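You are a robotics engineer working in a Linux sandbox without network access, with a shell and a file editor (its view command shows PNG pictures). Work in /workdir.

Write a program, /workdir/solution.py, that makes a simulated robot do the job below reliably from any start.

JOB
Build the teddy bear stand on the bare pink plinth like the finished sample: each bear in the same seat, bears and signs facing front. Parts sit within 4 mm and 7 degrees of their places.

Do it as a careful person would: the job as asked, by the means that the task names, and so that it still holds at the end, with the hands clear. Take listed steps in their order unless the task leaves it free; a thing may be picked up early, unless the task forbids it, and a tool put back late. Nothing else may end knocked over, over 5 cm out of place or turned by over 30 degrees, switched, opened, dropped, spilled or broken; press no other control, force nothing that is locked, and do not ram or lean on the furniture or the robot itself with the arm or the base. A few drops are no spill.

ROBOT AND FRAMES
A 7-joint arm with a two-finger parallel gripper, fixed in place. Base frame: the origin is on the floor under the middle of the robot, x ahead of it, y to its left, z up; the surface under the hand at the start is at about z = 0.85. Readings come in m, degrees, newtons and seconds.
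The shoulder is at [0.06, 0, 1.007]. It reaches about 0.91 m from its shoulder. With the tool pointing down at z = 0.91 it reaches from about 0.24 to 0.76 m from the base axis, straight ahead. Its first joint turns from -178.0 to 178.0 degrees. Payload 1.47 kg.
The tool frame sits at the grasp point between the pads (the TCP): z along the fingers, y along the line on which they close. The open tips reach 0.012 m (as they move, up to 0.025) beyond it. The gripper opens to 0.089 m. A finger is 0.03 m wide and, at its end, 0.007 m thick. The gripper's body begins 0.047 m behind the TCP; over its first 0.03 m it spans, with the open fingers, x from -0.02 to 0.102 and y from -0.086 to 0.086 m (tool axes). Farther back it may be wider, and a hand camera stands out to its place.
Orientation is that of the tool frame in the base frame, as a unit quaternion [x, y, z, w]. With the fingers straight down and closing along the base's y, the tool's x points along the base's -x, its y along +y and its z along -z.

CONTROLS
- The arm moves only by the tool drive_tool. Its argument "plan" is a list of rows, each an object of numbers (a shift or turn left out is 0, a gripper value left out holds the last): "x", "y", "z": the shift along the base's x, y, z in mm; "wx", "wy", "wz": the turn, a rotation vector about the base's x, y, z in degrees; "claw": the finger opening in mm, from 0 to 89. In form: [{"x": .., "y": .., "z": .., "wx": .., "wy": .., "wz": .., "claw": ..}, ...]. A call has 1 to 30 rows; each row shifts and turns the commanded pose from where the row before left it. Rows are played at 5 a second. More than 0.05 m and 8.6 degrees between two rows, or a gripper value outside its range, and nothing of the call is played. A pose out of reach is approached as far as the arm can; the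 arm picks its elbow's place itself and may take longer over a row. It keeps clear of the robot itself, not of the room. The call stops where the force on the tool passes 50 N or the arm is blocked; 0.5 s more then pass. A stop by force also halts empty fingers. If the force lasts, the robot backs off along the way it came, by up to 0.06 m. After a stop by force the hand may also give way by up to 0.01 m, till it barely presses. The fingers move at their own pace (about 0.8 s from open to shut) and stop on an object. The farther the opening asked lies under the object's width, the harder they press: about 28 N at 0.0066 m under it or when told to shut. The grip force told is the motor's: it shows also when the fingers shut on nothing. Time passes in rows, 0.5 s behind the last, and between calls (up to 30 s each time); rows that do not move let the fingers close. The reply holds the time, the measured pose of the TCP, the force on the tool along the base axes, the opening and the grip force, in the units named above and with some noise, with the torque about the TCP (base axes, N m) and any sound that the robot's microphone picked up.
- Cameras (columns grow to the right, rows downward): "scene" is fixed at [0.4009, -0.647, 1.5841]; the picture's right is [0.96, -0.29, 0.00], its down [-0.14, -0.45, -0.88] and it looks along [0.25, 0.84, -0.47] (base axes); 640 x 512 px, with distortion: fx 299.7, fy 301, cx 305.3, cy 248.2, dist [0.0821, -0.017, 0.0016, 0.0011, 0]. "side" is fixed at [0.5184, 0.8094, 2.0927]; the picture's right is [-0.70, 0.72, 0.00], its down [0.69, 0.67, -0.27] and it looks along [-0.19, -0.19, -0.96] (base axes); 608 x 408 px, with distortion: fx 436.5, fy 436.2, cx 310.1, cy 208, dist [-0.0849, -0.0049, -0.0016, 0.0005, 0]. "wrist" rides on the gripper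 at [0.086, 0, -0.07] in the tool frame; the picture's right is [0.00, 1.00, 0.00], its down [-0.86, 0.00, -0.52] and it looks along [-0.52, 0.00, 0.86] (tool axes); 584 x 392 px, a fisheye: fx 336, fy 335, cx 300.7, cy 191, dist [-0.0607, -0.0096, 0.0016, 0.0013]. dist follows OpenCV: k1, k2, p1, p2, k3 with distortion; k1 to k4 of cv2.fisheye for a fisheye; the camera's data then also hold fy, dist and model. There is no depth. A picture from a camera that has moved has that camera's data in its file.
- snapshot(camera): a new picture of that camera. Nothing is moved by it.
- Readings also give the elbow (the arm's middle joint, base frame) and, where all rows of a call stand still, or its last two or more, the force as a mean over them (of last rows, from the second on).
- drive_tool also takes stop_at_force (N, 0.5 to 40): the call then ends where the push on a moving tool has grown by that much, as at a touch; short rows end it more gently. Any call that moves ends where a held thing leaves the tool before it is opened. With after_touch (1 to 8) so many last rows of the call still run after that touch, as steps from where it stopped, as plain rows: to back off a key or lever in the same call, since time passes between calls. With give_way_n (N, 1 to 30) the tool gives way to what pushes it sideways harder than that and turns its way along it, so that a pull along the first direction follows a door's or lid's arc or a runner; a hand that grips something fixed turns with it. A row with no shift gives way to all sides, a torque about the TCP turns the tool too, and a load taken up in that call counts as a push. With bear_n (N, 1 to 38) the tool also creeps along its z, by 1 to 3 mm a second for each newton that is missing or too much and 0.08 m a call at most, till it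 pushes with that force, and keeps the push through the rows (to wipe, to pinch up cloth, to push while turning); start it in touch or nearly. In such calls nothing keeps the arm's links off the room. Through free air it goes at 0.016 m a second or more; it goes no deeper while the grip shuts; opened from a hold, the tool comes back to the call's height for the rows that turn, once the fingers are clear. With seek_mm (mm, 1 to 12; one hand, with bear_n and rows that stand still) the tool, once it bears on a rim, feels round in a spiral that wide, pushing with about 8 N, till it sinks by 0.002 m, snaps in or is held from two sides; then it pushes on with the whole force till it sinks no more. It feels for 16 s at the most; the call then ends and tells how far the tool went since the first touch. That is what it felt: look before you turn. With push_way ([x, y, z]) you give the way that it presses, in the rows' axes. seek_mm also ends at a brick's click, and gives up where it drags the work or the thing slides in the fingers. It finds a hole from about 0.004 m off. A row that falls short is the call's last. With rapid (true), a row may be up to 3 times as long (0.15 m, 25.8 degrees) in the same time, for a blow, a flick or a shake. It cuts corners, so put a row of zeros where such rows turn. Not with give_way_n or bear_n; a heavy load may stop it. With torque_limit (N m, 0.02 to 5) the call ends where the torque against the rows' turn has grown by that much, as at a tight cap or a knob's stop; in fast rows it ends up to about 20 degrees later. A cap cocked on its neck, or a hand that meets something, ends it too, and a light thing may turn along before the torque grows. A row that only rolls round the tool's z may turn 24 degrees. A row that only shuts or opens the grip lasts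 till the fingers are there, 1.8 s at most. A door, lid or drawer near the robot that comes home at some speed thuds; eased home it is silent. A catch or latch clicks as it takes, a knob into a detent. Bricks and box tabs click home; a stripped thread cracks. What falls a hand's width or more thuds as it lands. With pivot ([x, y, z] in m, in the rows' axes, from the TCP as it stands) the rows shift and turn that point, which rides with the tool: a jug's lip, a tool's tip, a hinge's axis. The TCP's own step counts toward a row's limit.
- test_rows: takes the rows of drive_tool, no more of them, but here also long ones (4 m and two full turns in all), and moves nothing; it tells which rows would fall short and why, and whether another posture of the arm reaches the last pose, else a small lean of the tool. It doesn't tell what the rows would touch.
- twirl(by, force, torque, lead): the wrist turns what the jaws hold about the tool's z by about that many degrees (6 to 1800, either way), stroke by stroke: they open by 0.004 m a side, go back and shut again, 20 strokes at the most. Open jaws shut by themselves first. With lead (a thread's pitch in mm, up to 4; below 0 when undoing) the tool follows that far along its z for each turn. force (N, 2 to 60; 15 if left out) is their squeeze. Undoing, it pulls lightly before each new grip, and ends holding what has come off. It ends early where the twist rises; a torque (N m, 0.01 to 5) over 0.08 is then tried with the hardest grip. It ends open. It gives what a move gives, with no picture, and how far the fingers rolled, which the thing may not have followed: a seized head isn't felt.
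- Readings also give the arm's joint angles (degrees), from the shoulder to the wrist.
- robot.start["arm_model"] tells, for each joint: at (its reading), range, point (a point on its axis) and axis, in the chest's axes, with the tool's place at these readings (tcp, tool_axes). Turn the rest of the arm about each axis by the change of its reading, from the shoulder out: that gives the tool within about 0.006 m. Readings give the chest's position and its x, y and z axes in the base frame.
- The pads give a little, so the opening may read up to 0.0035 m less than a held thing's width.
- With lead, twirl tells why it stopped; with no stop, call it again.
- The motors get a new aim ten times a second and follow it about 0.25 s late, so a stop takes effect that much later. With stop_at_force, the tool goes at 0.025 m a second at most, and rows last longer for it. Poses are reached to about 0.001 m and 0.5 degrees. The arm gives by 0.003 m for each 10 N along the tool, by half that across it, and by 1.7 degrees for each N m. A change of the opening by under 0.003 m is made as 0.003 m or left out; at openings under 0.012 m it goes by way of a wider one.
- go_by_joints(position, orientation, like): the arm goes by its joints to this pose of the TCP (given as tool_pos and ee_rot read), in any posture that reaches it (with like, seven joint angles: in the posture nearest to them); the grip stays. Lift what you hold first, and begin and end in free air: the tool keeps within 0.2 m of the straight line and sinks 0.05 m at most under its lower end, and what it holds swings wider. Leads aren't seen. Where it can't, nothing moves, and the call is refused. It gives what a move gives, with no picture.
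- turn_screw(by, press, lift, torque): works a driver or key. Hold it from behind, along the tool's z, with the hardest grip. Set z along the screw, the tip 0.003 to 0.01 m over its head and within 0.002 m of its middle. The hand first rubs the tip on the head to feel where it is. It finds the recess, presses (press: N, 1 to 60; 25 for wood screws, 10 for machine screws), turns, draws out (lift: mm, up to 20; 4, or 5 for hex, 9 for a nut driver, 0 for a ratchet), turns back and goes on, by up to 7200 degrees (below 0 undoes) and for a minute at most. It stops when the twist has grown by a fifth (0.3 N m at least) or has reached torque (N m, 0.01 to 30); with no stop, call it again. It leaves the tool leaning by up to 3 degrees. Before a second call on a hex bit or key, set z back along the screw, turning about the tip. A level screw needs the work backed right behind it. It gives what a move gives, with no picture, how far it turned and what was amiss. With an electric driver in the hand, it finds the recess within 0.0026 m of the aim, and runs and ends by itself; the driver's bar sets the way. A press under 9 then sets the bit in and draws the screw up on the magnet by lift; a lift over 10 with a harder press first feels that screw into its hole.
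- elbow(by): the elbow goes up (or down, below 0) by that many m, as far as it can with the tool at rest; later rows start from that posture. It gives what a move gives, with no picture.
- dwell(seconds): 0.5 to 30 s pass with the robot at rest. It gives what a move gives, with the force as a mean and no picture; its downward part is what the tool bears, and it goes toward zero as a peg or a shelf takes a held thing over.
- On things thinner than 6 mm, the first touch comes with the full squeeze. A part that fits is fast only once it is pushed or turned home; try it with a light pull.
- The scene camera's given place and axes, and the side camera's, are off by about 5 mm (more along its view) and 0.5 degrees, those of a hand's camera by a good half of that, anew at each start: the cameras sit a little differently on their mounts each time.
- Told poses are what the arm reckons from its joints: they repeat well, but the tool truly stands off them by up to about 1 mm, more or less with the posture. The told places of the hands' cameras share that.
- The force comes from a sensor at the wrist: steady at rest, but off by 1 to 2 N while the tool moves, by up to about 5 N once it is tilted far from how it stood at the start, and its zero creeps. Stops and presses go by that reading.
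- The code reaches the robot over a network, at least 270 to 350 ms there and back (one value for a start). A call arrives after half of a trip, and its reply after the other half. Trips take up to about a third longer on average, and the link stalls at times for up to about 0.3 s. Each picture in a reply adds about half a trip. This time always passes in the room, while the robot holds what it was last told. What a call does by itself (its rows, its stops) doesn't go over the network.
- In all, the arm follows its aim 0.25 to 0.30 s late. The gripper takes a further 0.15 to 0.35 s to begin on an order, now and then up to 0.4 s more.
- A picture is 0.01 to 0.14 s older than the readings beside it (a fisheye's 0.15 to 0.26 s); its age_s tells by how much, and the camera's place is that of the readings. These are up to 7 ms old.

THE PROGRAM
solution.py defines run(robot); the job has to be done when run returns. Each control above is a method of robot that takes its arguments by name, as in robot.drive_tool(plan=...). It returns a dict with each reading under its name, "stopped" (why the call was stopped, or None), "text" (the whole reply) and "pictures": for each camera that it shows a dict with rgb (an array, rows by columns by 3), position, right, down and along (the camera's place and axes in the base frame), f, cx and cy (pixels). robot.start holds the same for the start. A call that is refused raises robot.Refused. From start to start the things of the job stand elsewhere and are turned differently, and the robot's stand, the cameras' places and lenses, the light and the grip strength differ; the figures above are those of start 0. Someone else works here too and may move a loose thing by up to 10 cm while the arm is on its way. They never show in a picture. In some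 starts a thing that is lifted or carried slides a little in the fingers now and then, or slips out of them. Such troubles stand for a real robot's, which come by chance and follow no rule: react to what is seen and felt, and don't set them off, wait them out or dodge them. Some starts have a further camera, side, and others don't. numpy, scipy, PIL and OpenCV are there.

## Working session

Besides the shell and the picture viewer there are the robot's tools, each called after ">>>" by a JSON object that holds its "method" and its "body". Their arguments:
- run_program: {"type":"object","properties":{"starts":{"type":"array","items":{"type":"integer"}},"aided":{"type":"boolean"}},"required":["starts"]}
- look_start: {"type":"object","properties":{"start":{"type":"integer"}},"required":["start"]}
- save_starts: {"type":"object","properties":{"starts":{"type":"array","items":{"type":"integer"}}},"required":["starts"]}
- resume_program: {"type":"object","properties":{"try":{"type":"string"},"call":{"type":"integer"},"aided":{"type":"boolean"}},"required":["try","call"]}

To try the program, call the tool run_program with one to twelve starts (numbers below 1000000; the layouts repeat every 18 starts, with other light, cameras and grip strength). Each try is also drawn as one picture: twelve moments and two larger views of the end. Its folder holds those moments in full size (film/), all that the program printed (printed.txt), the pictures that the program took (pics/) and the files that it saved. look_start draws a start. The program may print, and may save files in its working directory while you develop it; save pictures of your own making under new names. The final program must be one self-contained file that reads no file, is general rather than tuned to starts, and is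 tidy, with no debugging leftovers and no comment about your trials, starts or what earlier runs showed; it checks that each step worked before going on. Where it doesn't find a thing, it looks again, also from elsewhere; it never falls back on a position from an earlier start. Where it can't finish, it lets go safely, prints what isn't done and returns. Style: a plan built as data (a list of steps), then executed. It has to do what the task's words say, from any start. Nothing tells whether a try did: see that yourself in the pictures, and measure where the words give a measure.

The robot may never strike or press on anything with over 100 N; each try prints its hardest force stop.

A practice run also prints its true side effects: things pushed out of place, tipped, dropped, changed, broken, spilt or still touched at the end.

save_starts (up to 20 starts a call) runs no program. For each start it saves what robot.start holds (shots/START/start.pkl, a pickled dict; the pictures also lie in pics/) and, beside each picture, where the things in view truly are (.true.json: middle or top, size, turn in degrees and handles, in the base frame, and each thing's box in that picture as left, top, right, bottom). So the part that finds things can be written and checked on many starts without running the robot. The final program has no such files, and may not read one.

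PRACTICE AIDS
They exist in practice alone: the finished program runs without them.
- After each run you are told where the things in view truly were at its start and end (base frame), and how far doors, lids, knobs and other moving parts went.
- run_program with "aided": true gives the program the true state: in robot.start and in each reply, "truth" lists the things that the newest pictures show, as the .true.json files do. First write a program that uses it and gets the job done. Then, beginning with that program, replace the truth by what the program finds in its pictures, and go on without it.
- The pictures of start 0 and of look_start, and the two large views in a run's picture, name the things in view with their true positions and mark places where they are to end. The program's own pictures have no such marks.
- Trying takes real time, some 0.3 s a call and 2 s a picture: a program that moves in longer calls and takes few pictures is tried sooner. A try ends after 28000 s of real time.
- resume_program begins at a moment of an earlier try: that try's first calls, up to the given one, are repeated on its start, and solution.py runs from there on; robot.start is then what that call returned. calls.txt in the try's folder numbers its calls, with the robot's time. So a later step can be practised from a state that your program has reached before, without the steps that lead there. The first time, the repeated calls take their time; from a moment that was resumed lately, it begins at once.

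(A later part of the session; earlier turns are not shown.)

```bash
cd /workdir && for s in 115 2 7 12; do echo == $s; grep -E "INJECT|plinth again|^[a-z]+ [a-z]+:|stopped|Stopped|^[a-z]+ [a-z]+ [0-9.]+$|found" runs/042_start$s/debug.txt | grep -v "stopped: the tool touched\|touch" | cut -c1-130 | head -70; done
```

```text
== 115
left post 146.8
INJECT shift (np.float64(0.04844304565187487), np.float64(10.720098200540603))
    plinth again 0.41 0.73 (np.float64(0.048765839534123986), np.float64(10.764464763460639))
  [call 110 stopped: stopped in row 11: the force on the tool chan]
right post 202.4
  [call 142 stopped: stopped in row 6: the force on the tool chang]
  [call 145 stopped: stopped in row 6: the force on the tool chang]
  [call 148 stopped: stopped in row 6: the force on the tool chang]
  [call 151 stopped: stopped in row 5: the force on the tool chang]
  [call 154 stopped: stopped in row 11: the force on the tool chan]
long step 272.9
INJECT shift (np.float64(0.0555326687768434), np.float64(14.871673466442395))
    plinth again 0.23 0.8 (np.float64(0.05461449381898972), np.float64(15.137321807339543))
  [call 180 stopped: stopped in row 8: the held thing left the too]
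long step: stopped in row 8: the held thing left the tool; the commanded pose is now the measured one
    found long step 0.74 0.92 TRUE off [0.6 1.3 0.5] yaw -0.6 tilt 180
long step 425.5
  [call 271 stopped: stopped in row 9: the force on the tool chang]
yellow bear 731.3
  [call 412 stopped: stopped in row 4: the force on the tool chang]
yellow bear 787.4
  [call 444 stopped: stopped in row 4: the force on the tool chang]
    found sale sign 0.45 0.61 TRUE off [ 2.5  8.  -0.4] yaw -0.5 tilt 0
red bear 952.0
  [call 521 stopped: stopped in row 4: the force on the tool chang]
purple bear 1027.8
  [call 553 stopped: stopped in row 5: the force on the tool chang]
pink bear 1081.3
  [call 585 stopped: stopped in row 4: the force on the tool chang]
white bear 1132.2
  [call 617 stopped: stopped in row 4: the force on the tool chang]
tall post 1183.0
  [call 649 stopped: stopped in row 12: the force on the tool chan]
square step 1235.9
  [call 681 stopped: stopped in row 9: the force on the tool chang]
sale sign 1291.4
sale sign: the sale sign is not where it was
heart sign 1505.0
  [call 828 stopped: stopped in row 12: the force on the tool chan]
brown bear 1682.8
  [call 923 stopped: stopped in row 5: the force on the tool chang]
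== 2
left post 131.5
INJECT shift (np.float64(0.06402638684033266), np.float64(9.84266565300343))
    plinth again 0.46 0.91 (np.float64(0.06394912277316929), np.float64(9.875517195227953))
  [call 98 stopped: stopped in row 11: the force on the tool chan]
sale sign 189.5
  [call 130 stopped: stopped in row 12: the force on the tool chan]
heart sign 249.4
  [call 162 stopped: stopped in row 11: the force on the tool chan]
tall post 302.9
  [call 194 stopped: stopped in row 11: the force on the tool chan]
right post 363.8
  [call 226 stopped: stopped in row 5: the force on the tool chang]
  [call 229 stopped: stopped in row 11: the force on the tool chan]
long step 426.6
  [call 240 stopped: stopped in row 12: the force on the tool chan]
long step: stopped in row 12: the force on the tool changed by as much as was asked; the commanded pose now lies on the row's line
long step 471.5
INJECT shift (np.float64(0.07720731998126802), np.float64(14.03150737033043))
    plinth again 0.31 0.79 (np.float64(0.07684341433491311), np.float64(14.148981634604748))
  [call 280 stopped: stopped in row 9: the force on the tool chang]
yellow bear 534.7
  [call 312 stopped: stopped in row 5: the force on the tool chang]
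red bear 592.1
  [call 344 stopped: stopped in row 5: the force on the tool chang]
purple bear 652.2
  [call 366 stopped: stopped in row 7: the force on the tool chang]
purple bear 689.6
  [call 398 stopped: stopped in row 5: the force on the tool chang]
pink bear 749.6
  [call 430 stopped: stopped in row 5: the force on the tool chang]
white bear 805.4
  [call 462 stopped: stopped in row 5: the force on the tool chang]
square step 859.2
  [call 494 stopped: stopped in row 10: the force on the tool chan]
brown bear 915.9
  [call 526 stopped: stopped in row 5: the force on the tool chang]
final look 970.1
== 7
left post 125.5
INJECT shift (np.float64(0.06571643662321858), np.float64(5.046178464857996))
    plinth again 0.39 0.93 (np.float64(0.06518878388082627), np.float64(4.990275146690366))
  [call 98 stopped: stopped in row 11: the force on the tool chan]
right post 180.5
right post: the right post is not where it was
    found right post 0.51 0.63 TRUE off [ 4.8 -3.1  0. ] yaw 2.8 tilt 0
right post 202.6
  [call 143 stopped: stopped in row 6: the force on the tool chang]
  [call 146 stopped: stopped in row 11: the force on the tool chan]
long step 258.8
INJECT shift (np.float64(0.05540175673198659), np.float64(18.32807759170606))
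    plinth again 0.36 0.92 (np.float64(0.05682518033265296), np.float64(18.28248597695113))
  [call 178 stopped: stopped in row 9: the force on the tool chang]
yellow bear 315.5
  [call 210 stopped: stopped in row 4: the force on the tool chang]
red bear 372.8
  [call 245 stopped: stopped in row 4: the force on the tool chang]
purple bear 436.6
  [call 277 stopped: stopped in row 4: the force on the tool chang]
pink bear 494.3
  [call 309 stopped: stopped in row 5: the force on the tool chang]
white bear 547.9
  [call 341 stopped: stopped in row 5: the force on the tool chang]
tall post 601.9
  [call 375 stopped: stopped in row 12: the force on the tool chan]
square step 662.9
  [call 407 stopped: stopped in row 9: the force on the tool chang]
sale sign 721.1
  [call 439 stopped: stopped in row 10: the force on the tool chan]
sale sign 781.6
  [call 471 stopped: stopped in row 11: the force on the tool chan]
heart sign 853.0
  [call 512 stopped: stopped in row 10: the force on the tool chan]
brown bear 907.0
  [call 544 stopped: stopped in row 4: the force on the tool chang]
final look 960.8
== 12
left post 125.5
INJECT shift (np.float64(0.0632823828988723), np.float64(8.803066844394225))
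    plinth again 0.33 0.91 (np.float64(0.06332710810612364), np.float64(8.812946087430714))
  [call 98 stopped: stopped in row 11: the force on the tool chan]
sale sign 179.5
sale sign: the plinth is not where it was
  [call 122 stopped: stopped in row 7: the force on the tool chang]
    found sale sign 0.23 0.52 TRUE off [-0.4 -0.4 -0.8] yaw 0.7 tilt 0
sale sign 355.9
  [call 199 stopped: stopped in row 5: the force on the tool chang]
  [call 202 stopped: stopped in row 5: the force on the tool chang]
  [call 205 stopped: stopped in row 5: the force on the tool chang]
  [call 208 stopped: stopped in row 5: the force on the tool chang]
  [call 211 stopped: stopped in row 11: the force on the tool chan]
heart sign 438.9
  [call 252 stopped: stopped in row 11: the force on the tool chan]
right post 488.2
  [call 292 stopped: stopped in row 10: the force on the tool chan]
long step 551.1
INJECT shift (np.float64(0.08105599909355041), np.float64(13.238170300901784))
    plinth again 0.25 0.85 (np.float64(0.07783009423964903), np.float64(12.178763213932001))
  [call 326 stopped: stopped in row 9: the force on the tool chang]
purple bear 613.9
purple bear: the purple bear is not where it was
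    found purple bear 0.52 0.65 TRUE off [ 0.2  0.7 -0.9] yaw 0.3 tilt 0
sale sign 639.7
  [call 372 stopped: stopped in row 12: the force on the tool chan]
yellow bear 715.0
  [call 413 stopped: stopped in row 5: the force on the tool chang]
red bear 765.6
  [call 445 stopped: stopped in row 5: the force on the tool chang]
purple bear 821.0
  [call 477 stopped: stopped in row 5: the force on the tool chang]
pink bear 869.9
  [call 509 stopped: stopped in row 5: the force on the tool chang]
white bear 919.8
  [call 541 stopped: stopped in row 5: the force on the tool chang]
tall post 967.5
tall post: the tall post is not as it was
tall post 996.1
  [call 590 stopped: stopped in row 11: the force on the tool chan]
square step 1047.5
  [call 622 stopped: stopped in row 10: the force on the tool chan]
brown bear 1102.6
  [call 654 stopped: stopped in row 5: the force on the tool chang]
final look 1154.0
```

```bash
cd /workdir && awk '/^long step 425/,/^red bear 952/' runs/042_start115/debug.txt | cut -c1-150 | head -190
```

```text
long step 425.5
  [pic 78 call 240]
    check long step 0.82 0.95 moved 0.5 mm 0.0 deg TRUE off [0.8 0.9 0.3] yaw -0.6 tilt 180
    route 0.0 1.13 0.01 True True
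  [pic 79 call 242]
    check long step 0.76 0.98 moved 0.3 mm 0.0 deg TRUE off [1.  0.9 0.1] yaw -0.6 tilt 180
  [pic 80 call 245]
    check long step 0.45 0.96 moved 0.3 mm 0.1 deg TRUE off [ 1.1  0.7 -0. ] yaw -0.5 tilt 180
    grip 0.058 0.058 27.2 [0.8, 0.8, 0.4]
  [pic 81 call 248]
    route 0.0 1.086 0.01 True True
  [pic 82 call 251]
    same [0 0] 0.78 [0.4 0.  0. ] [ 0.  -0.1  0.1] TRUE off [0.3 0.3 0.1] yaw -0.0 tilt 179
    route 0.0 1.223 0.01 True True
  [pic 83 call 255]
  [pic 84 call 258]
    plinth 0.79 [ 0.5 -0.1  0. ] 0.02
    route 0.0 1.222 0.01 True True
  [pic 85 call 260]
    same [0 0] 0.78 [ 0.3 -0.1  0. ] [ 0.  -0.1  0.1] TRUE off [ 0.1 -0.2 -0.5] yaw -0.0 tilt 179
  [pic 86 call 262]
    same [0 0] 0.8 [ 0.4 -0.1  0. ] [ 0.1 -0.2  0.2] TRUE off [0.7 0.2 0.3] yaw -0.0 tilt 180
    plinth 0.79 [ 0.7 -0.7  0.2] 0.16
  [pic 87 call 264]
    same [0 0] 0.8 [ 0.4 -0.1  0. ] [ 0.1 -0.2  0.2] TRUE off [1.  0.9 0.2] yaw -0.2 tilt 179
    plinth 0.83 [0.1 0.3 0. ] 0.02
  [pic 88 call 266]
    same [0 0] 0.81 [ 0.4 -0.1  0. ] [ 0.1 -0.2  0.2] TRUE off [ 0.2  0.1 -0.3] yaw -0.7 tilt 180
    plinth 0.81 [-0.  -0.2 -0.1] 0.01
  [pic 89 call 268]
    same [0 0] 0.79 [ 0.3 -0.1  0. ] [ 0.1 -0.1  0.2] TRUE off [0.2 0.3 0.4] yaw -0.7 tilt 179
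    plinth 0.83 [0.  0.1 0. ] 0.03
  [pic 90 call 270]
    same [0 0] 0.83 [ 0.3 -0.1  0.1] [ 0.1 -0.2  0.2] TRUE off [ 0.6 -0.2 -0.4] yaw -0.7 tilt 179
    plinth 0.76 [-0.1 -0.2  0.1] 0.02
  [call 271 stopped: stopped in row 9: the force on the tool chang]
    seated 0.2 [0.3, 0.1, 0.3]
  [pic 91 call 274]
    check long step 0.43 0.88 moved 0.4 mm 0.1 deg TRUE off [ 0.6  0.1 -0.2] yaw -0.8 tilt 180
    route 0.0 1.13 0.01 True True
  [pic 92 call 278]
  [pic 93 call 281]
  [pic 94 call 284]
    plinth 0.8 [-0.6  0.2 -0.1] 0.05
    check long step 0.69 0.8 moved 0.2 mm 0.0 deg TRUE off [-0.   0.2 -0.4] yaw -0.8 tilt 180
    perched 0.25 0.08 False
    sale sign [0.384 0.335 0.99 ] 0.37 0.32 90
    perched 0.21 0.1 False
    sale sign [0.384 0.335 0.941] 0.37 0.34 90
    sale sign [0.384 0.335 1.073] 0 0 0
    sale sign [0.384 0.335 1.055] 0 0 0
    sale sign [0.482 0.254 0.99 ] 0.14 0.09 0
    sale sign [0.654 0.058 0.859] 0 0 0
  [pic 95 call 287]
  [pic 96 call 290]
  [pic 97 call 293]
    perched 0.31 0.17 False
    sale sign [0.345 0.324 0.936] 0.2 0.33 90
  [pic 98 call 296]
  [pic 99 call 299]
  [pic 100 call 302]
    perched 0.23 0.11 False
    sale sign [0.345 0.324 0.936] 0 0 0
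  [pic 101 call 305]
  [pic 102 call 308]
  [pic 103 call 311]
    perched 0.31 0.11 False
    sale sign [0.384 0.335 0.99 ] 0.16 0.54 100
    perched 0.21 0.1 False
    sale sign [0.384 0.335 0.941] 0.37 0.34 90
    sale sign [0.384 0.335 1.073] 0.15 0.04 0
    perched 0.47 0.12 False
    sale sign [0.384 0.335 1.055] 0.16 0.02 0
    perched 0.42 0.47 True
    sale sign [0.218 0.646 1.014] 0.42 0.47 17
    sale sign [0.206 0.846 0.859] 0 0 0
  [pic 104 call 314]
  [pic 105 call 317]
  [pic 106 call 320]
    sale sign [0.223 0.636 1.009] 0 0 0
  [pic 107 call 323]
  [pic 108 call 326]
  [pic 109 call 329]
    perched 0.39 0.16 False
    sale sign [0.388 0.377 0.903] 0 0 0
  [pic 110 call 332]
  [pic 111 call 335]
  [pic 112 call 338]
    perched 0.44 0.11 False
    sale sign [0.345 0.324 0.936] 0.35 0.35 90
  [pic 113 call 341]
  [pic 114 call 344]
  [pic 115 call 347]
  [pic 116 call 350]
  [pic 117 call 353]
  [pic 118 call 356]
  [pic 119 call 359]
  [pic 120 call 362]
  [pic 121 call 365]
    perched 0.26 0.14 False
    sale sign [0.384 0.335 0.99 ] 0.4 0.34 86
    perched 0.27 0.11 False
    sale sign [0.384 0.335 0.941] 0.12 0.06 0
    sale sign [0.384 0.335 1.073] 0 0 0
    sale sign [0.384 0.335 1.055] 0 0 0
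    sale sign [0.218 0.654 1.014] 0 0 0
    sale sign [0.218 0.666 0.996] 0.14 0.46 0
    sale sign [0.13  0.678 0.859] 0 0 0
    sale sign [0.23  0.794 0.859] 0 0 0
    sale sign [0.206 0.85  0.859] 0.09 0.2 0
    sale sign [0.09  0.874 0.859] 0.08 0.07 0
  [pic 122 call 368]
  [pic 123 call 371]
  [pic 124 call 374]
    perched 0.26 0.19 False
    sale sign [0.347 0.323 0.939] 0.26 0.34 90
  [pic 125 call 377]
  [pic 126 call 380]
  [pic 127 call 383]
    sale sign [0.218 0.661 0.996] 0 0 0
    grip yellow bear 1.23 [0.012 0.012] lean [8, 8] w 0.0423 roll [38, -100] [0.343 0.379 0.876] True
yellow bear 731.3
  [pic 128 call 386]
    check yellow bear 0.38 0.64 moved 1.2 mm 0.3 deg TRUE off [ 0.3  0.6 -0.6] yaw 0.2 tilt 0
    route 0.0 1.13 0.01 True True
  [pic 129 call 388]
    check yellow bear 0.66 0.84 moved 0.3 mm 0.2 deg TRUE off [ 0.6  0.6 -0.6] yaw -0.1 tilt 0
  [pic 130 call 391]
    check yellow bear 0.72 0.85 moved 0.5 mm 0.1 deg TRUE off [ 0.9  0.1 -0.6] yaw -0.2 tilt 0
    grip 0.0433 0.0423 28.0 [0.4, 0.7, -0.5]
  [pic 131 call 394]
    route 0.0 1.129 0.0059 True True
  [pic 132 call 398]
    same [1 0] 0.47 [-0.4  0.   0. ] [-0.  0.  0.] TRUE off [ 1.2 -0.2  0. ] yaw -0.6 tilt 0
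    route 0.045 1.19 0.0066 True True
  [pic 133 call 402]
  [pic 134 call 405]
    plinth 0.78 [ 0.5  0.7 -0.6] 0.12
    route 0.0 1.182 0.0059 True True
  [pic 135 call 407]
    same [3 2] 0.36 SLID 0.57 0.45 [-0.1  0.4 -0.7] [ 0.7 -1.   0.8] TRUE off [2.3 0.3 0.5] yaw -12.0 tilt 1
  [pic 136 call 409]
    same [0 0] 0.74 [-0.2  0.5 -0.8] [ 0.8 -1.   0.8] TRUE off [1.7 0.2 0.4] yaw -12.0 tilt 1
    plinth 0.89 [-0.4 -0.9  0.6] 0.07
  [pic 137 call 411]
    same [0 0] 0.63 [-0.1  0.6 -0.8] [ 0.9 -1.   0.7] TRUE off [ 1.7 -0.4  0.7] yaw -12.0 tilt 1
    plinth 0.89 [ 0.2 -0.2  0.2] 0.03
  [call 412 stopped: stopped in row 4: the force on the tool chang]
    seated 0.2 [0.4, 0.5, 0.2]
  [pic 138 call 415]
    check yellow bear 0.47 0.69 moved 1.4 mm 11.4 deg TRUE off [ 0.5  0.3 -0.5] yaw -0.2 tilt 0
    grip yellow bear 0.67 [0.0079 0.012 ] lean [8, 8] w 0.0423 roll [91, 80] [0.344 0.378 0.876] True
yellow bear 787.4
    route 0.0 1.13 0.01 True True
  [pic 139 call 419]
    check yellow bear 0.47 0.57 moved 0.1 mm 0.8 deg TRUE off [ 0.5  0.4 -0.5] yaw -1.0 tilt 0
    route 0.0 1.13 0.01 True True
  [pic 140 call 421]
    check yellow bear 0.61 0.62 moved 0.5 mm 0.3 deg TRUE off [ 0.6  0.9 -0.6] yaw -0.7 tilt 0
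  [pic 141 call 424]
    check yellow bear 0.64 0.7 moved 0.2 mm 0.0 deg TRUE off [ 0.8  0.9 -0.6] yaw -0.7 tilt 0
    grip 0.0433 0.0423 27.7 [-0.3, 0.4, 2.6]
  [pic 142 call 427]
    route 0.06 1.02 0.0014 True True
  [pic 143 call 430]
    same [0 0] 0.9 [-0.1 -0.   0.1] [-0. -0.  0.] TRUE off [0.8 1.  0.2] yaw -0.6 tilt 1
    route 0.045 1.191 0.0064 True True
  [pic 144 call 434]
  [pic 145 call 437]
    plinth 0.78 [-0.1  1.  -0.6] 0.09
    route 0.0 1.183 0.006 True True
  [pic 146 call 439]
    same [0 0] 0.89 [-0.2 -0.   0.1] [-0.  -0.1  0. ] TRUE off [0.6 0.6 0.4] yaw -0.2 tilt 0
  [pic 147 call 441]
    same [0 0] 0.89 [-0.3 -0.1  0.2] [-0.1 -0.1  0. ] TRUE off [0.5 1.  0.1] yaw -0.2 tilt 0
    plinth 0.83 [ 0.7 -0.2  0.4] 0.1
  [pic 148 call 443]
    same [0 0] 0.9 [-0.4 -0.1  0.3] [-0.1 -0.1  0. ] TRUE off [1.1 0.8 0.2] yaw -0.2 tilt 0
    plinth 0.76 [-0.1 -0.1 -0. ] 0.07
  [call 444 stopped: stopped in row 4: the force on the tool chang]
    seated 0.8 [0.1, 0.6, -0.1]
  [pic 149 call 447]
    check yellow bear 0.63 0.68 moved 0.5 mm 0.4 deg TRUE off [ 1.5  0.8 -0.8] yaw -0.2 tilt 0
    route 0.0 1.13 0.01 True True
  [pic 150 call 451]
  [pic 151 call 454]
  [pic 152 call 457]
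    plinth 0.81 [-0.8 -0.2  0.1] 0.09
    check long step 0.72 0.79 moved 0.1 mm 0.0 deg TRUE off [-0.3 -0.1 -0.4] yaw -0.7 tilt 180
    check yellow bear 0.44 0.48 moved 0.4 mm 0.3 deg TRUE off [ 1.   0.3 -0.8] yaw 0.1 tilt 0
```

```bash
cd /workdir && awk '/^left post 146/{exit} {print}' runs/042_start115/debug.txt | grep -v "^  \[pic" | cut -c1-150 | head -90; cat src/b_models.py
```

```text
    plinth [0.473 0.378 0.876] 0 0 0
    plinth [0.419 0.338 0.876] 0.65 0.4 0
    plinth [0.068 0.635 0.876] 0 0 0
    plinth [0.284 0.743 0.876] 0 0 0
plinth [0.38382257 0.3350522  0.84980739] 0.8349975 [ 0.77292598 -0.45381218 -4.25071193]
sample ['yel', 'red', 'pur', 'pin', 'whi', 'bro', 'sal', 'hea'] [0.82 0.68 0.57 0.6 ]
    holder [0.245 0.578 0.874] 0.4 0.63 0
    heart sign [0.294 0.578 0.996] 0.49 0.65 0
    sale sign [0.218 0.666 0.996] 0.52 0.49 0
    tall post [0.206 0.586 0.92 ] 0.61 0.71 0
    left post [0.342 0.522 0.887] 0.47 0.67 0
    right post [0.754 0.046 0.887] 0.39 0.22 0
    right post [0.242 0.374 0.887] 0.34 0.48 0
    right post [0.446 0.386 0.887] 0.2 0.15 0
    right post [0.326 0.278 0.887] 0 0 0
    right post [0.426 0.286 0.887] 0.14 0.36 0
    right post [0.742 0.258 0.887] 0.1 0.17 0
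    right post [0.774 0.246 0.887] 0 0 0
    right post [0.358 0.218 0.887] 0 0 0
    right post [0.158 0.662 0.887] 0 0 0
    right post [0.766 0.274 0.887] 0 0 0
    right post [0.286 0.69  0.887] 0 0 0
    right post [0.466 0.182 0.887] 0 0 0
    right post [0.502 0.346 0.887] 0 0 0
    right post [0.654 0.174 0.887] 0 0 0
    right post [0.254 0.706 0.887] 0 0 0
    red bear [0.754 0.046 0.89 ] 0.34 0.54 0
    red bear [0.242 0.374 0.89 ] 0 0 0
    red bear [0.762 0.258 0.89 ] 0.12 0.16 0
    red bear [0.158 0.662 0.89 ] 0 0 0
    red bear [0.446 0.386 0.89 ] 0 0 0
    red bear [0.326 0.278 0.89 ] 0 0 0
    red bear [0.426 0.29  0.89 ] 0 0 0
    red bear [0.278 0.69  0.89 ] 0 0 0
    red bear [0.346 0.646 0.89 ] -0.19 0.06 0
    red bear [0.63  0.358 0.89 ] 0 0 0
    red bear [0.654 0.178 0.89 ] 0 0 0
    red bear [0.362 0.218 0.89 ] 0 0 0
    red bear [0.106 0.638 0.89 ] 0 0 0
    red bear [0.466 0.182 0.89 ] 0 0 0
    red bear [0.506 0.346 0.89 ] 0 0 0
    yellow bear [0.622 0.09  0.89 ] 0.48 0.54 0
    yellow bear [0.57  0.638 0.89 ] 0 0 0
    yellow bear [0.162 0.622 0.89 ] 0 0 0
    yellow bear [0.242 0.534 0.89 ] 0 0 0
    yellow bear [0.258 0.57  0.89 ] 0 0 0
    yellow bear [0.186 0.826 0.89 ] 0 0 0
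    yellow bear [0.302 0.522 0.89 ] 0 0 0
    yellow bear [0.162 0.79  0.89 ] 0 0 0
    yellow bear [ 0.678 -0.022  0.89 ] 0.11 0.16 0
    yellow bear [0.282 0.774 0.89 ] 0 0 0
    purple bear [0.57 0.23 0.89] 0.53 0.58 0
    pink bear [0.678 0.17  0.89 ] 0.47 0.5 0
    pink bear [0.25 0.31 0.89] 0 0 0
    pink bear [0.582 0.382 0.89 ] 0.18 0.28 0
    pink bear [0.642 0.418 0.89 ] 0.25 0.33 0
    pink bear [0.65  0.326 0.89 ] 0.2 0.25 0
    pink bear [0.69  0.382 0.89 ] 0.23 0.31 0
    pink bear [0.31  0.366 0.89 ] 0 0 0
    pink bear [0.59  0.538 0.89 ] 0 0 0
    pink bear [0.342 0.198 0.89 ] 0 0 0
    pink bear [0.462 0.69  0.89 ] 0 0 0
    pink bear [0.398 0.25  0.89 ] 0 0 0
    pink bear [0.778 0.41  0.89 ] 0 0 0
    pink bear [0.738 0.474 0.89 ] 0 0 0
    pink bear [0.11  0.518 0.89 ] 0 0 0
    pink bear [ 0.518 -0.026  0.89 ] 0 0 0
    white bear [0.398 0.43  0.89 ] 0 0 0
    white bear [0.286 0.322 0.89 ] 0 0 0
    white bear [0.346 0.378 0.89 ] 0 0 0
    white bear [0.086 0.542 0.89 ] 0.29 0.14 0
    white bear [0.786 0.166 0.89 ] 0.11 0.1 0
    white bear [0.486 0.166 0.89 ] 0.31 0.35 0
    white bear [0.714 0.286 0.89 ] 0.2 0.2 0
    white bear [0.83  0.258 0.89 ] 0.15 0.26 0
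    white bear [0.754 0.206 0.89 ] 0.15 0.22 0
    white bear [0.182 0.422 0.89 ] 0.24 0.17 0
    white bear [0.134 0.49  0.89 ] 0.22 0.13 0
    white bear [ 0.646 -0.086  0.89 ] 0 0 0
    white bear [-0.254  0.826  0.89 ] 0.08 0.17 0
    white bear [0.77  0.318 0.89 ] 0.15 0.21 0
    white bear [-0.114  0.674  0.89 ] 0 0 0
    brown bear [ 0.678 -0.022  0.89 ] 0.56 0.62 0
    long step [0.097 0.53  0.862] 0.77 0.96 0
    square step [0.807 0.17  0.862] 0.4 0.78 0
    sale sign [0.218 0.666 0.996] 0.52 0.49 0
    sale sign [0.217 0.662 0.996] 0 0 0
    right post [0.754 0.046 0.887] 0.39 0.22 0
    right post [0.242 0.374 0.887] 0.34 0.48 0
    right post [0.446 0.39  0.887] 0.21 0.15 0
# ---------------------------------------------------------------- the hand, in the tool frame

PALM = (box('', (4, 0, -62), (25, 51, 15)) + box('', (-5, 0, -114), (47, 50, 37)) + box('', (0, 0, -220), (44, 44, 70))
        + box('', (93, 0, -82), (21, 16, 20)) + box('', (60, 0, -110), (30, 6, 24)))
PAD = 15 * MM  # from a pad's middle to its sides and to its tip


def fingertip(opening):
    """How far the finger tips reach beyond the TCP."""
    return np.sqrt(0.055 ** 2 - (opening / 2 - 0.009) ** 2) - 0.0299


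def fingers(opening):
    inner, tip = opening / 2 / MM, fingertip(opening) / MM
    return joined(box('', (0, side * (inner + thick / 2), tip - (a + b) / 2), (wide / 2, thick / 2, (b - a) / 2))
                  for a, b, wide, thick in ((0, 20, 31, 8), (20, 44, 33, 15), (44, 58, 34, 28), (58, 100, 18, 43))
                  for side in (-1, 1))


def hand_axes(side, lean):
    """The hand pointing down, its camera towards that heading and its fingers leaning that way."""
    return euler(180, -lean, side)


# ---------------------------------------------------------------- the kit
# Millimetres, from the middle of each thing's foot; its front is towards -y.

@dataclass(eq=False)
class Grip:
    pose: np.ndarray  # of the TCP, in the part's frame
    width: float
    cost: float


QUARTERS, LEANS = (0, 90, 180, 270), range(-48, 65, 8)
HOVER = 0.015  # how far a part is lifted clear of what bore it


def grips(shape, ways, lie=np.eye(4), sound=lambda points: True):
    """Grips from (pads' middle, camera's side, lean, cost), each centred on what lies between the pads."""
    skin, found = apply(lie, shape.skin(2 * MM)), []
    for middle, side, lean, cost in ways:
        pose = frame(hand_axes(side, lean), np.array(middle) * MM)
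        points = apply(inv(pose), skin)
        between = points[(np.abs(points[:, 0]) < PAD) & (points[:, 2] < PAD) & (points[:, 2] > -2 * PAD)]
        if len(between) and (width := np.ptp(between[:, 1])) < 0.076 and sound(between):
            pose = pose @ frame(origin=(0, between[:, 1].min() + width / 2, PAD - fingertip(width)))
            if PALM.distance(apply(inv(pose), skin)).min() > 4 * MM:
                found.append(Grip(inv(lie) @ pose, width, cost))
    return found


def opposed(points):
    """Whether the pads would meet these points opposite each other, and not with their rims on a slope."""
    x, y, z = points.T
    inner = y[(np.abs(x) < PAD - 4 * MM) & (z < PAD - 4 * MM)]
    across = points[y > y.max() - 1.5 * MM].mean(0) - points[y < y.min() + 1.5 * MM].mean(0)
    return len(inner) > 0 and np.ptp(inner) > np.ptp(y) - 3.5 * MM and unit(across)[1] > np.cos(22 * DEG)


def pad_height(lean):
    """The least height of the pads' middle over a level top, in mm."""
    return 2 + 15 * np.cos(lean * DEG) + 15.5 * abs(np.sin(lean * DEG))


@dataclass(eq=False)
class Kind:
    shape: Shape  # its first piece has its main paint
    bulk: Shape  # the boxes that others keep clear of
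    sides: int  # how many turns about z leave it the same
    patch: tuple  # height and size of the patch of main paint that gives it away
    foot: float = 0  # its height over the table as it is laid out
    sunk: float = 0  # how far it goes into or over what bears it
    grips: list = field(default_factory=list)
    holds: tuple = ()  # the heights at which it can be taken when it has fallen over
    lettered: bool = False
    crisp: float = 0.38  # the least share of its outline that a picture of it shows
    play: tuple = (4 * MM, 7)  # how far it may be seen off its place; less where no socket holds it

    @property
    def lift(self):
        return (self.sunk + HOVER) * UP

    @property
    def flat(self):
        """Whether it is one of the steps."""
        return bool(self.grips) and not self.holds

    def skin(self):
        return self.shape.skin() if self.holds else self.bulk.skin(max(4 * MM, self.bulk.half[:, 2].max() / 6))

    def core(self):
        """Its bulk without the peg that goes into another part."""
        return joined(self.bulk.part(i) for i, half in enumerate(self.bulk.half) if half.max() > 8 * MM)

    def middle(self):
        return self.skin.mean(0)

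    def rests(self):
        """The poses in which it can lie on a level top, its middle over the origin. A step is alike either way up."""
        if not self.holds:
            return [np.eye(4)]
        faces = ConvexHull(self.skin).equations
        ups, heights = -faces[:, :3], -faces @ np.r_[self.middle, 1]
        stable = (ups @ ups.T * heights - heights[:, None]).max(0) < 0.1 * MM
        rests = []
        for i in sorted(np.flatnonzero(stable & (heights < np.where(ups[:, 2] > 0.9, 0.07, 0.03))), key=heights.item):
            if all(alike[2, :3] @ ups[i] < np.cos(25 * DEG) for rest in rests for alike in self.alike(rest)):
                turn = Rotation.align_vectors([UP], [ups[i]])[0].as_matrix()
                rests.append(frame(turn, heights[i] * UP - turn @ self.middle))
        return rests

    def rest_like(self, pose):
        """The way of lying that is nearest to how it is tilted at this pose."""
        return max((lie for rest in self.rests for lie in self.alike(rest)), key=lambda lie: lie[2, :3] @ pose[2, :3])

    def alike(self, pose, sides=None):
        """The poses that leave it the same as this one."""
        return [pose @ spot(yaw=angle) for angle in range(0, 360, 360 // (sides or self.sides))]

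    def ways_at(self, pose, heights, sides, leans, spares):
        """Ways to take it as it lies: at these of its heights, from these sides, this far over the lowest grip."""
        floor, heading = apply(pose, self.skin)[:, 2].min() / MM, np.arctan2(pose[1, 2], pose[0, 2]) / DEG
        points = [apply(pose, height * MM * UP) / MM for height in heights]
        return dict.fromkeys(
            ((x, y, max(z, floor + pad_height(lean) + spare)), heading + side, lean, rank / 2 + spare / 8)
            for (rank, (x, y, z)), side, lean, spare in itertools.product(enumerate(points), sides, leans, spares))

    def grips_at(self, pose):
        """Its grips at this pose. If it has fallen over they go across it, as it lies and as it would lie flat."""
        if upright(pose) or not self.holds:
            return self.grips
        flat = self.rest_like(pose)
        return [grip for lie in [pose] + [flat] * int(flat[2, :3] @ pose[2, :3] < np.cos(6 * DEG))
                for grip in grips(self.shape, self.ways_at(lie, self.holds, (0, 180), LEANS, (0, 3)), lie)]

    def makeshifts(self, pose):
        """Further grips, from any side, that will do to get it out of a corner where it has fallen."""
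        top, middle = self.skin[:, 2].max() / MM, self.middle[2] / MM
        heights = sorted(np.arange(12, top - 10, 12.5), key=lambda height: abs(height - middle))
        ways = self.ways_at(pose, heights, range(0, 360, 30), (-24, 0, 24, 48), (0, 8))
        return grips(self.shape, ways, pose, opposed)


def upright(pose):
    return pose[2, 2] > np.cos(35 * DEG)


def hole(paint, x, y, z, width):
    return box(paint, (x, y, z), (width / 2, width / 2, 0.03))


def dot(paint, x, y, z, radius):
    return ball(paint, (x, y, z + 0.02), (radius, radius, 0.1))


def rod(paint, bottom, top, width):
    return box(paint, (0, 0, (bottom + top) / 2), (width / 2, width / 2, (top - bottom) / 2))


def slab(paint, length, width, height):
    """A flat block, known by its top alone."""
    return (box(paint, (0, 0, height - 0.05), (length / 2, width / 2, 0.05))
            + box('', (0, 0, height / 2 - 0.05), (length / 2, width / 2, height / 2 - 0.05)))


def post(height, foot):
    shape = (rod('red', 0.5, height - 11.5, 19.8) + rod('red', height - 12, height - 1.8, 12)
             + rod('red', height - 8, height, 8.4))
    bulk = rod('', 0, height - 11, 20) + rod('', height - 11, height, 12)
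    ways = [((0, 0, height - down), side, lean, cost + max(0, lean - 24) / 40)
            for down, cost in ((25, 0), (13, 0.6)) for side in QUARTERS for lean in LEANS]
    return Kind(shape, bulk, 4, (height / 2 * MM, 8 * MM), foot * MM, 18 * MM, grips(bulk, ways),
                (height - 28, height / 2, 25))


def step(length, marks, sides, offsets):
    shape = slab('white', length, 58, 12) + marks
    ways = [((x, 0, pad_height(lean)), side, lean, abs(x) / 40)
            for x in offsets for side in range(0, 360, 360 // sides) for lean in LEANS]
    return Kind(shape, shape.part(1), sides, (12 * MM, (12 + length / 9) * MM), 0, 11 * MM, grips(shape.part(1), ways),
                crisp=0.64, play=(4 * MM, 4.5))


def sign(plate, width, top):
    stick = rod('stick', 0.4, 116, 11.8)
    bulk = stick + box('', (0, 0, (top + 108) / 2), (width / 2, 2, (top - 108) / 2))
    ways = [((0, 0, top - 21), side, lean, max(lean, 0) / 30) for side in (0, 180) for lean in LEANS]
    return Kind(plate + stick, bulk, 1, (140 * MM, 10 * MM), 6 * MM, 18 * MM, grips(bulk, ways), (85, 65),
                lettered=True)


def bear(fur, heart):
    shape = (ball(fur, (0, 3.3, 51.8), (19.4, 15.7, 16.2), (-6,)) + ball(fur, (0, -10.6, 49), (7.1, 8, 4), (-21,))
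             + ball(fur, (0, 6.8, 19.5), (20.3, 17, 19.5)) + ball(fur, (0, 9.5, 6.3), (20.1, 17.3, 4))
             + (ball(fur, (14.2, 4.8, 65.3), (7.1, 4.9, 7.7))
                + ball(fur, (19.7, -2.7, 29.1), (7, 14.2, 7.6), (15, 9, -6))
                + ball(fur, (14.6, -10.2, 6.3), (9, 16.1, 6.8), (0, 0, 19))
                + ball(fur, (19.2, -21.5, 9.3), (8.5, 6.6, 10), (-14, 0, 18))
                + ball(heart, (3.1, -14.4, 27.5), (8.3, 6.1, 13.6), (0, 50))
                + ball('dark', (7.3, -11, 57.4), (1.9, 1.7, 1.9))).paired())
    bulk = box('', (0, 0, 19), (27, 27, 19)) + box('', (0, 1, 55), (21, 18, 18))
    ways = [((0, 4, 60), side, lean, 0 if side % 180 == 90 else 0.8) for side in range(0, 360, 45) for lean in LEANS]
    return Kind(shape, bulk, 1, (40 * MM, 14 * MM), grips=grips(shape, ways), holds=(56,), play=(2.8 * MM, 4.5))


def base(shape):
    return Kind(shape, shape.part(1), 1, (shape.centre[0, 2], 0.4 * shape.half[0, 0]))


PLINTH = base(slab('plinth', 270, 194, 26) + hole('socket', 0, 65.5, 26, 22) + dot('white', 0, -60, 26, 27)
              + (hole('socket', 85, 3.5, 26, 22) + hole('socket', 100, 71.5, 26, 14)
                 + dot('white', 80, -60, 26, 27)).paired())
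HOLDER = base(slab('wood', 180, 96, 24) + hole('dark', 60, -28.6, 24, 22).paired())
SHORT_POST = post(74, 0)
FRAME = {
    'left post': (SHORT_POST, spot(-85, 3.5, 8)),
    'right post': (SHORT_POST, spot(85, 3.5, 8)),
    'long step': (step(210, (hole('hole', 85, 0, 12, 14) + dot('rose', 38, 0, 12, 25.8)).paired(), 2, (0, -25, 25)),
                  spot(0, 3.5, 71)),
    'tall post': (post(129, 6), spot(0, 65.5, 8)),
    'square step': (step(58, hole('hole', 0, 0, 12, 14), 4, (0,)), spot(0, 65.5, 126)),
}
SIGNS = {
    'sale sign': sign(box('lemon', (0, 0, 141), (27, 2, 33.5)), 54, 174),
    'heart sign': sign(ball('red', (0, 0, 133), (14, 1.5, 20)) + box('red', (0, 0, 146), (33.5, 2, 6))
                       + box('red', (0, 0, 133), (15, 2, 15), (0, 45))
                       + (ball('red', (18.1, 0, 143.7), (16.8, 1.5, 19.8), (0, 18.6))
                          + ball('red', (12.1, 0, 128.1), (11.3, 1.5, 27.6), (0, 47.5))).paired(), 70, 161),
}
BEARS = {f'{fur} bear': bear(fur, heart) for fur, heart in (
    ('red', 'white'), ('yellow', 'brown'), ('purple', 'berry'),
    ('pink', 'berry'), ('white', 'red'), ('brown', 'berry'))}
SEATS = [spot(0, -59.4, 26), spot(-80, -59.4, 26), spot(80, -59.4, 26),
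         spot(-38, 4.1, 83), spot(38, 4.1, 83), spot(0, 66.1, 138)]
SIGN_SOCKETS = [spot(100, 71.5, 8), spot(-100, 71.5, 8)]


def sample():
    """The finished stand, with bears of no colour and without its signs."""
    seated = BEARS['red bear'].shape.blank()
    shape = joined([PLINTH.shape] + [kind.shape.at(place) for kind, place in FRAME.values()]
                   + [seated.at(seat) for seat in SEATS])
    bulk = (box('', (0, 0, 50), (135, 97, 50)) + box('', (0, 35, 128), (135, 62, 28))
            + box('', (0, 66, 184), (135, 30, 28)))
    return Kind(shape, bulk, 1, PLINTH.patch)


SAMPLE = sample()
```

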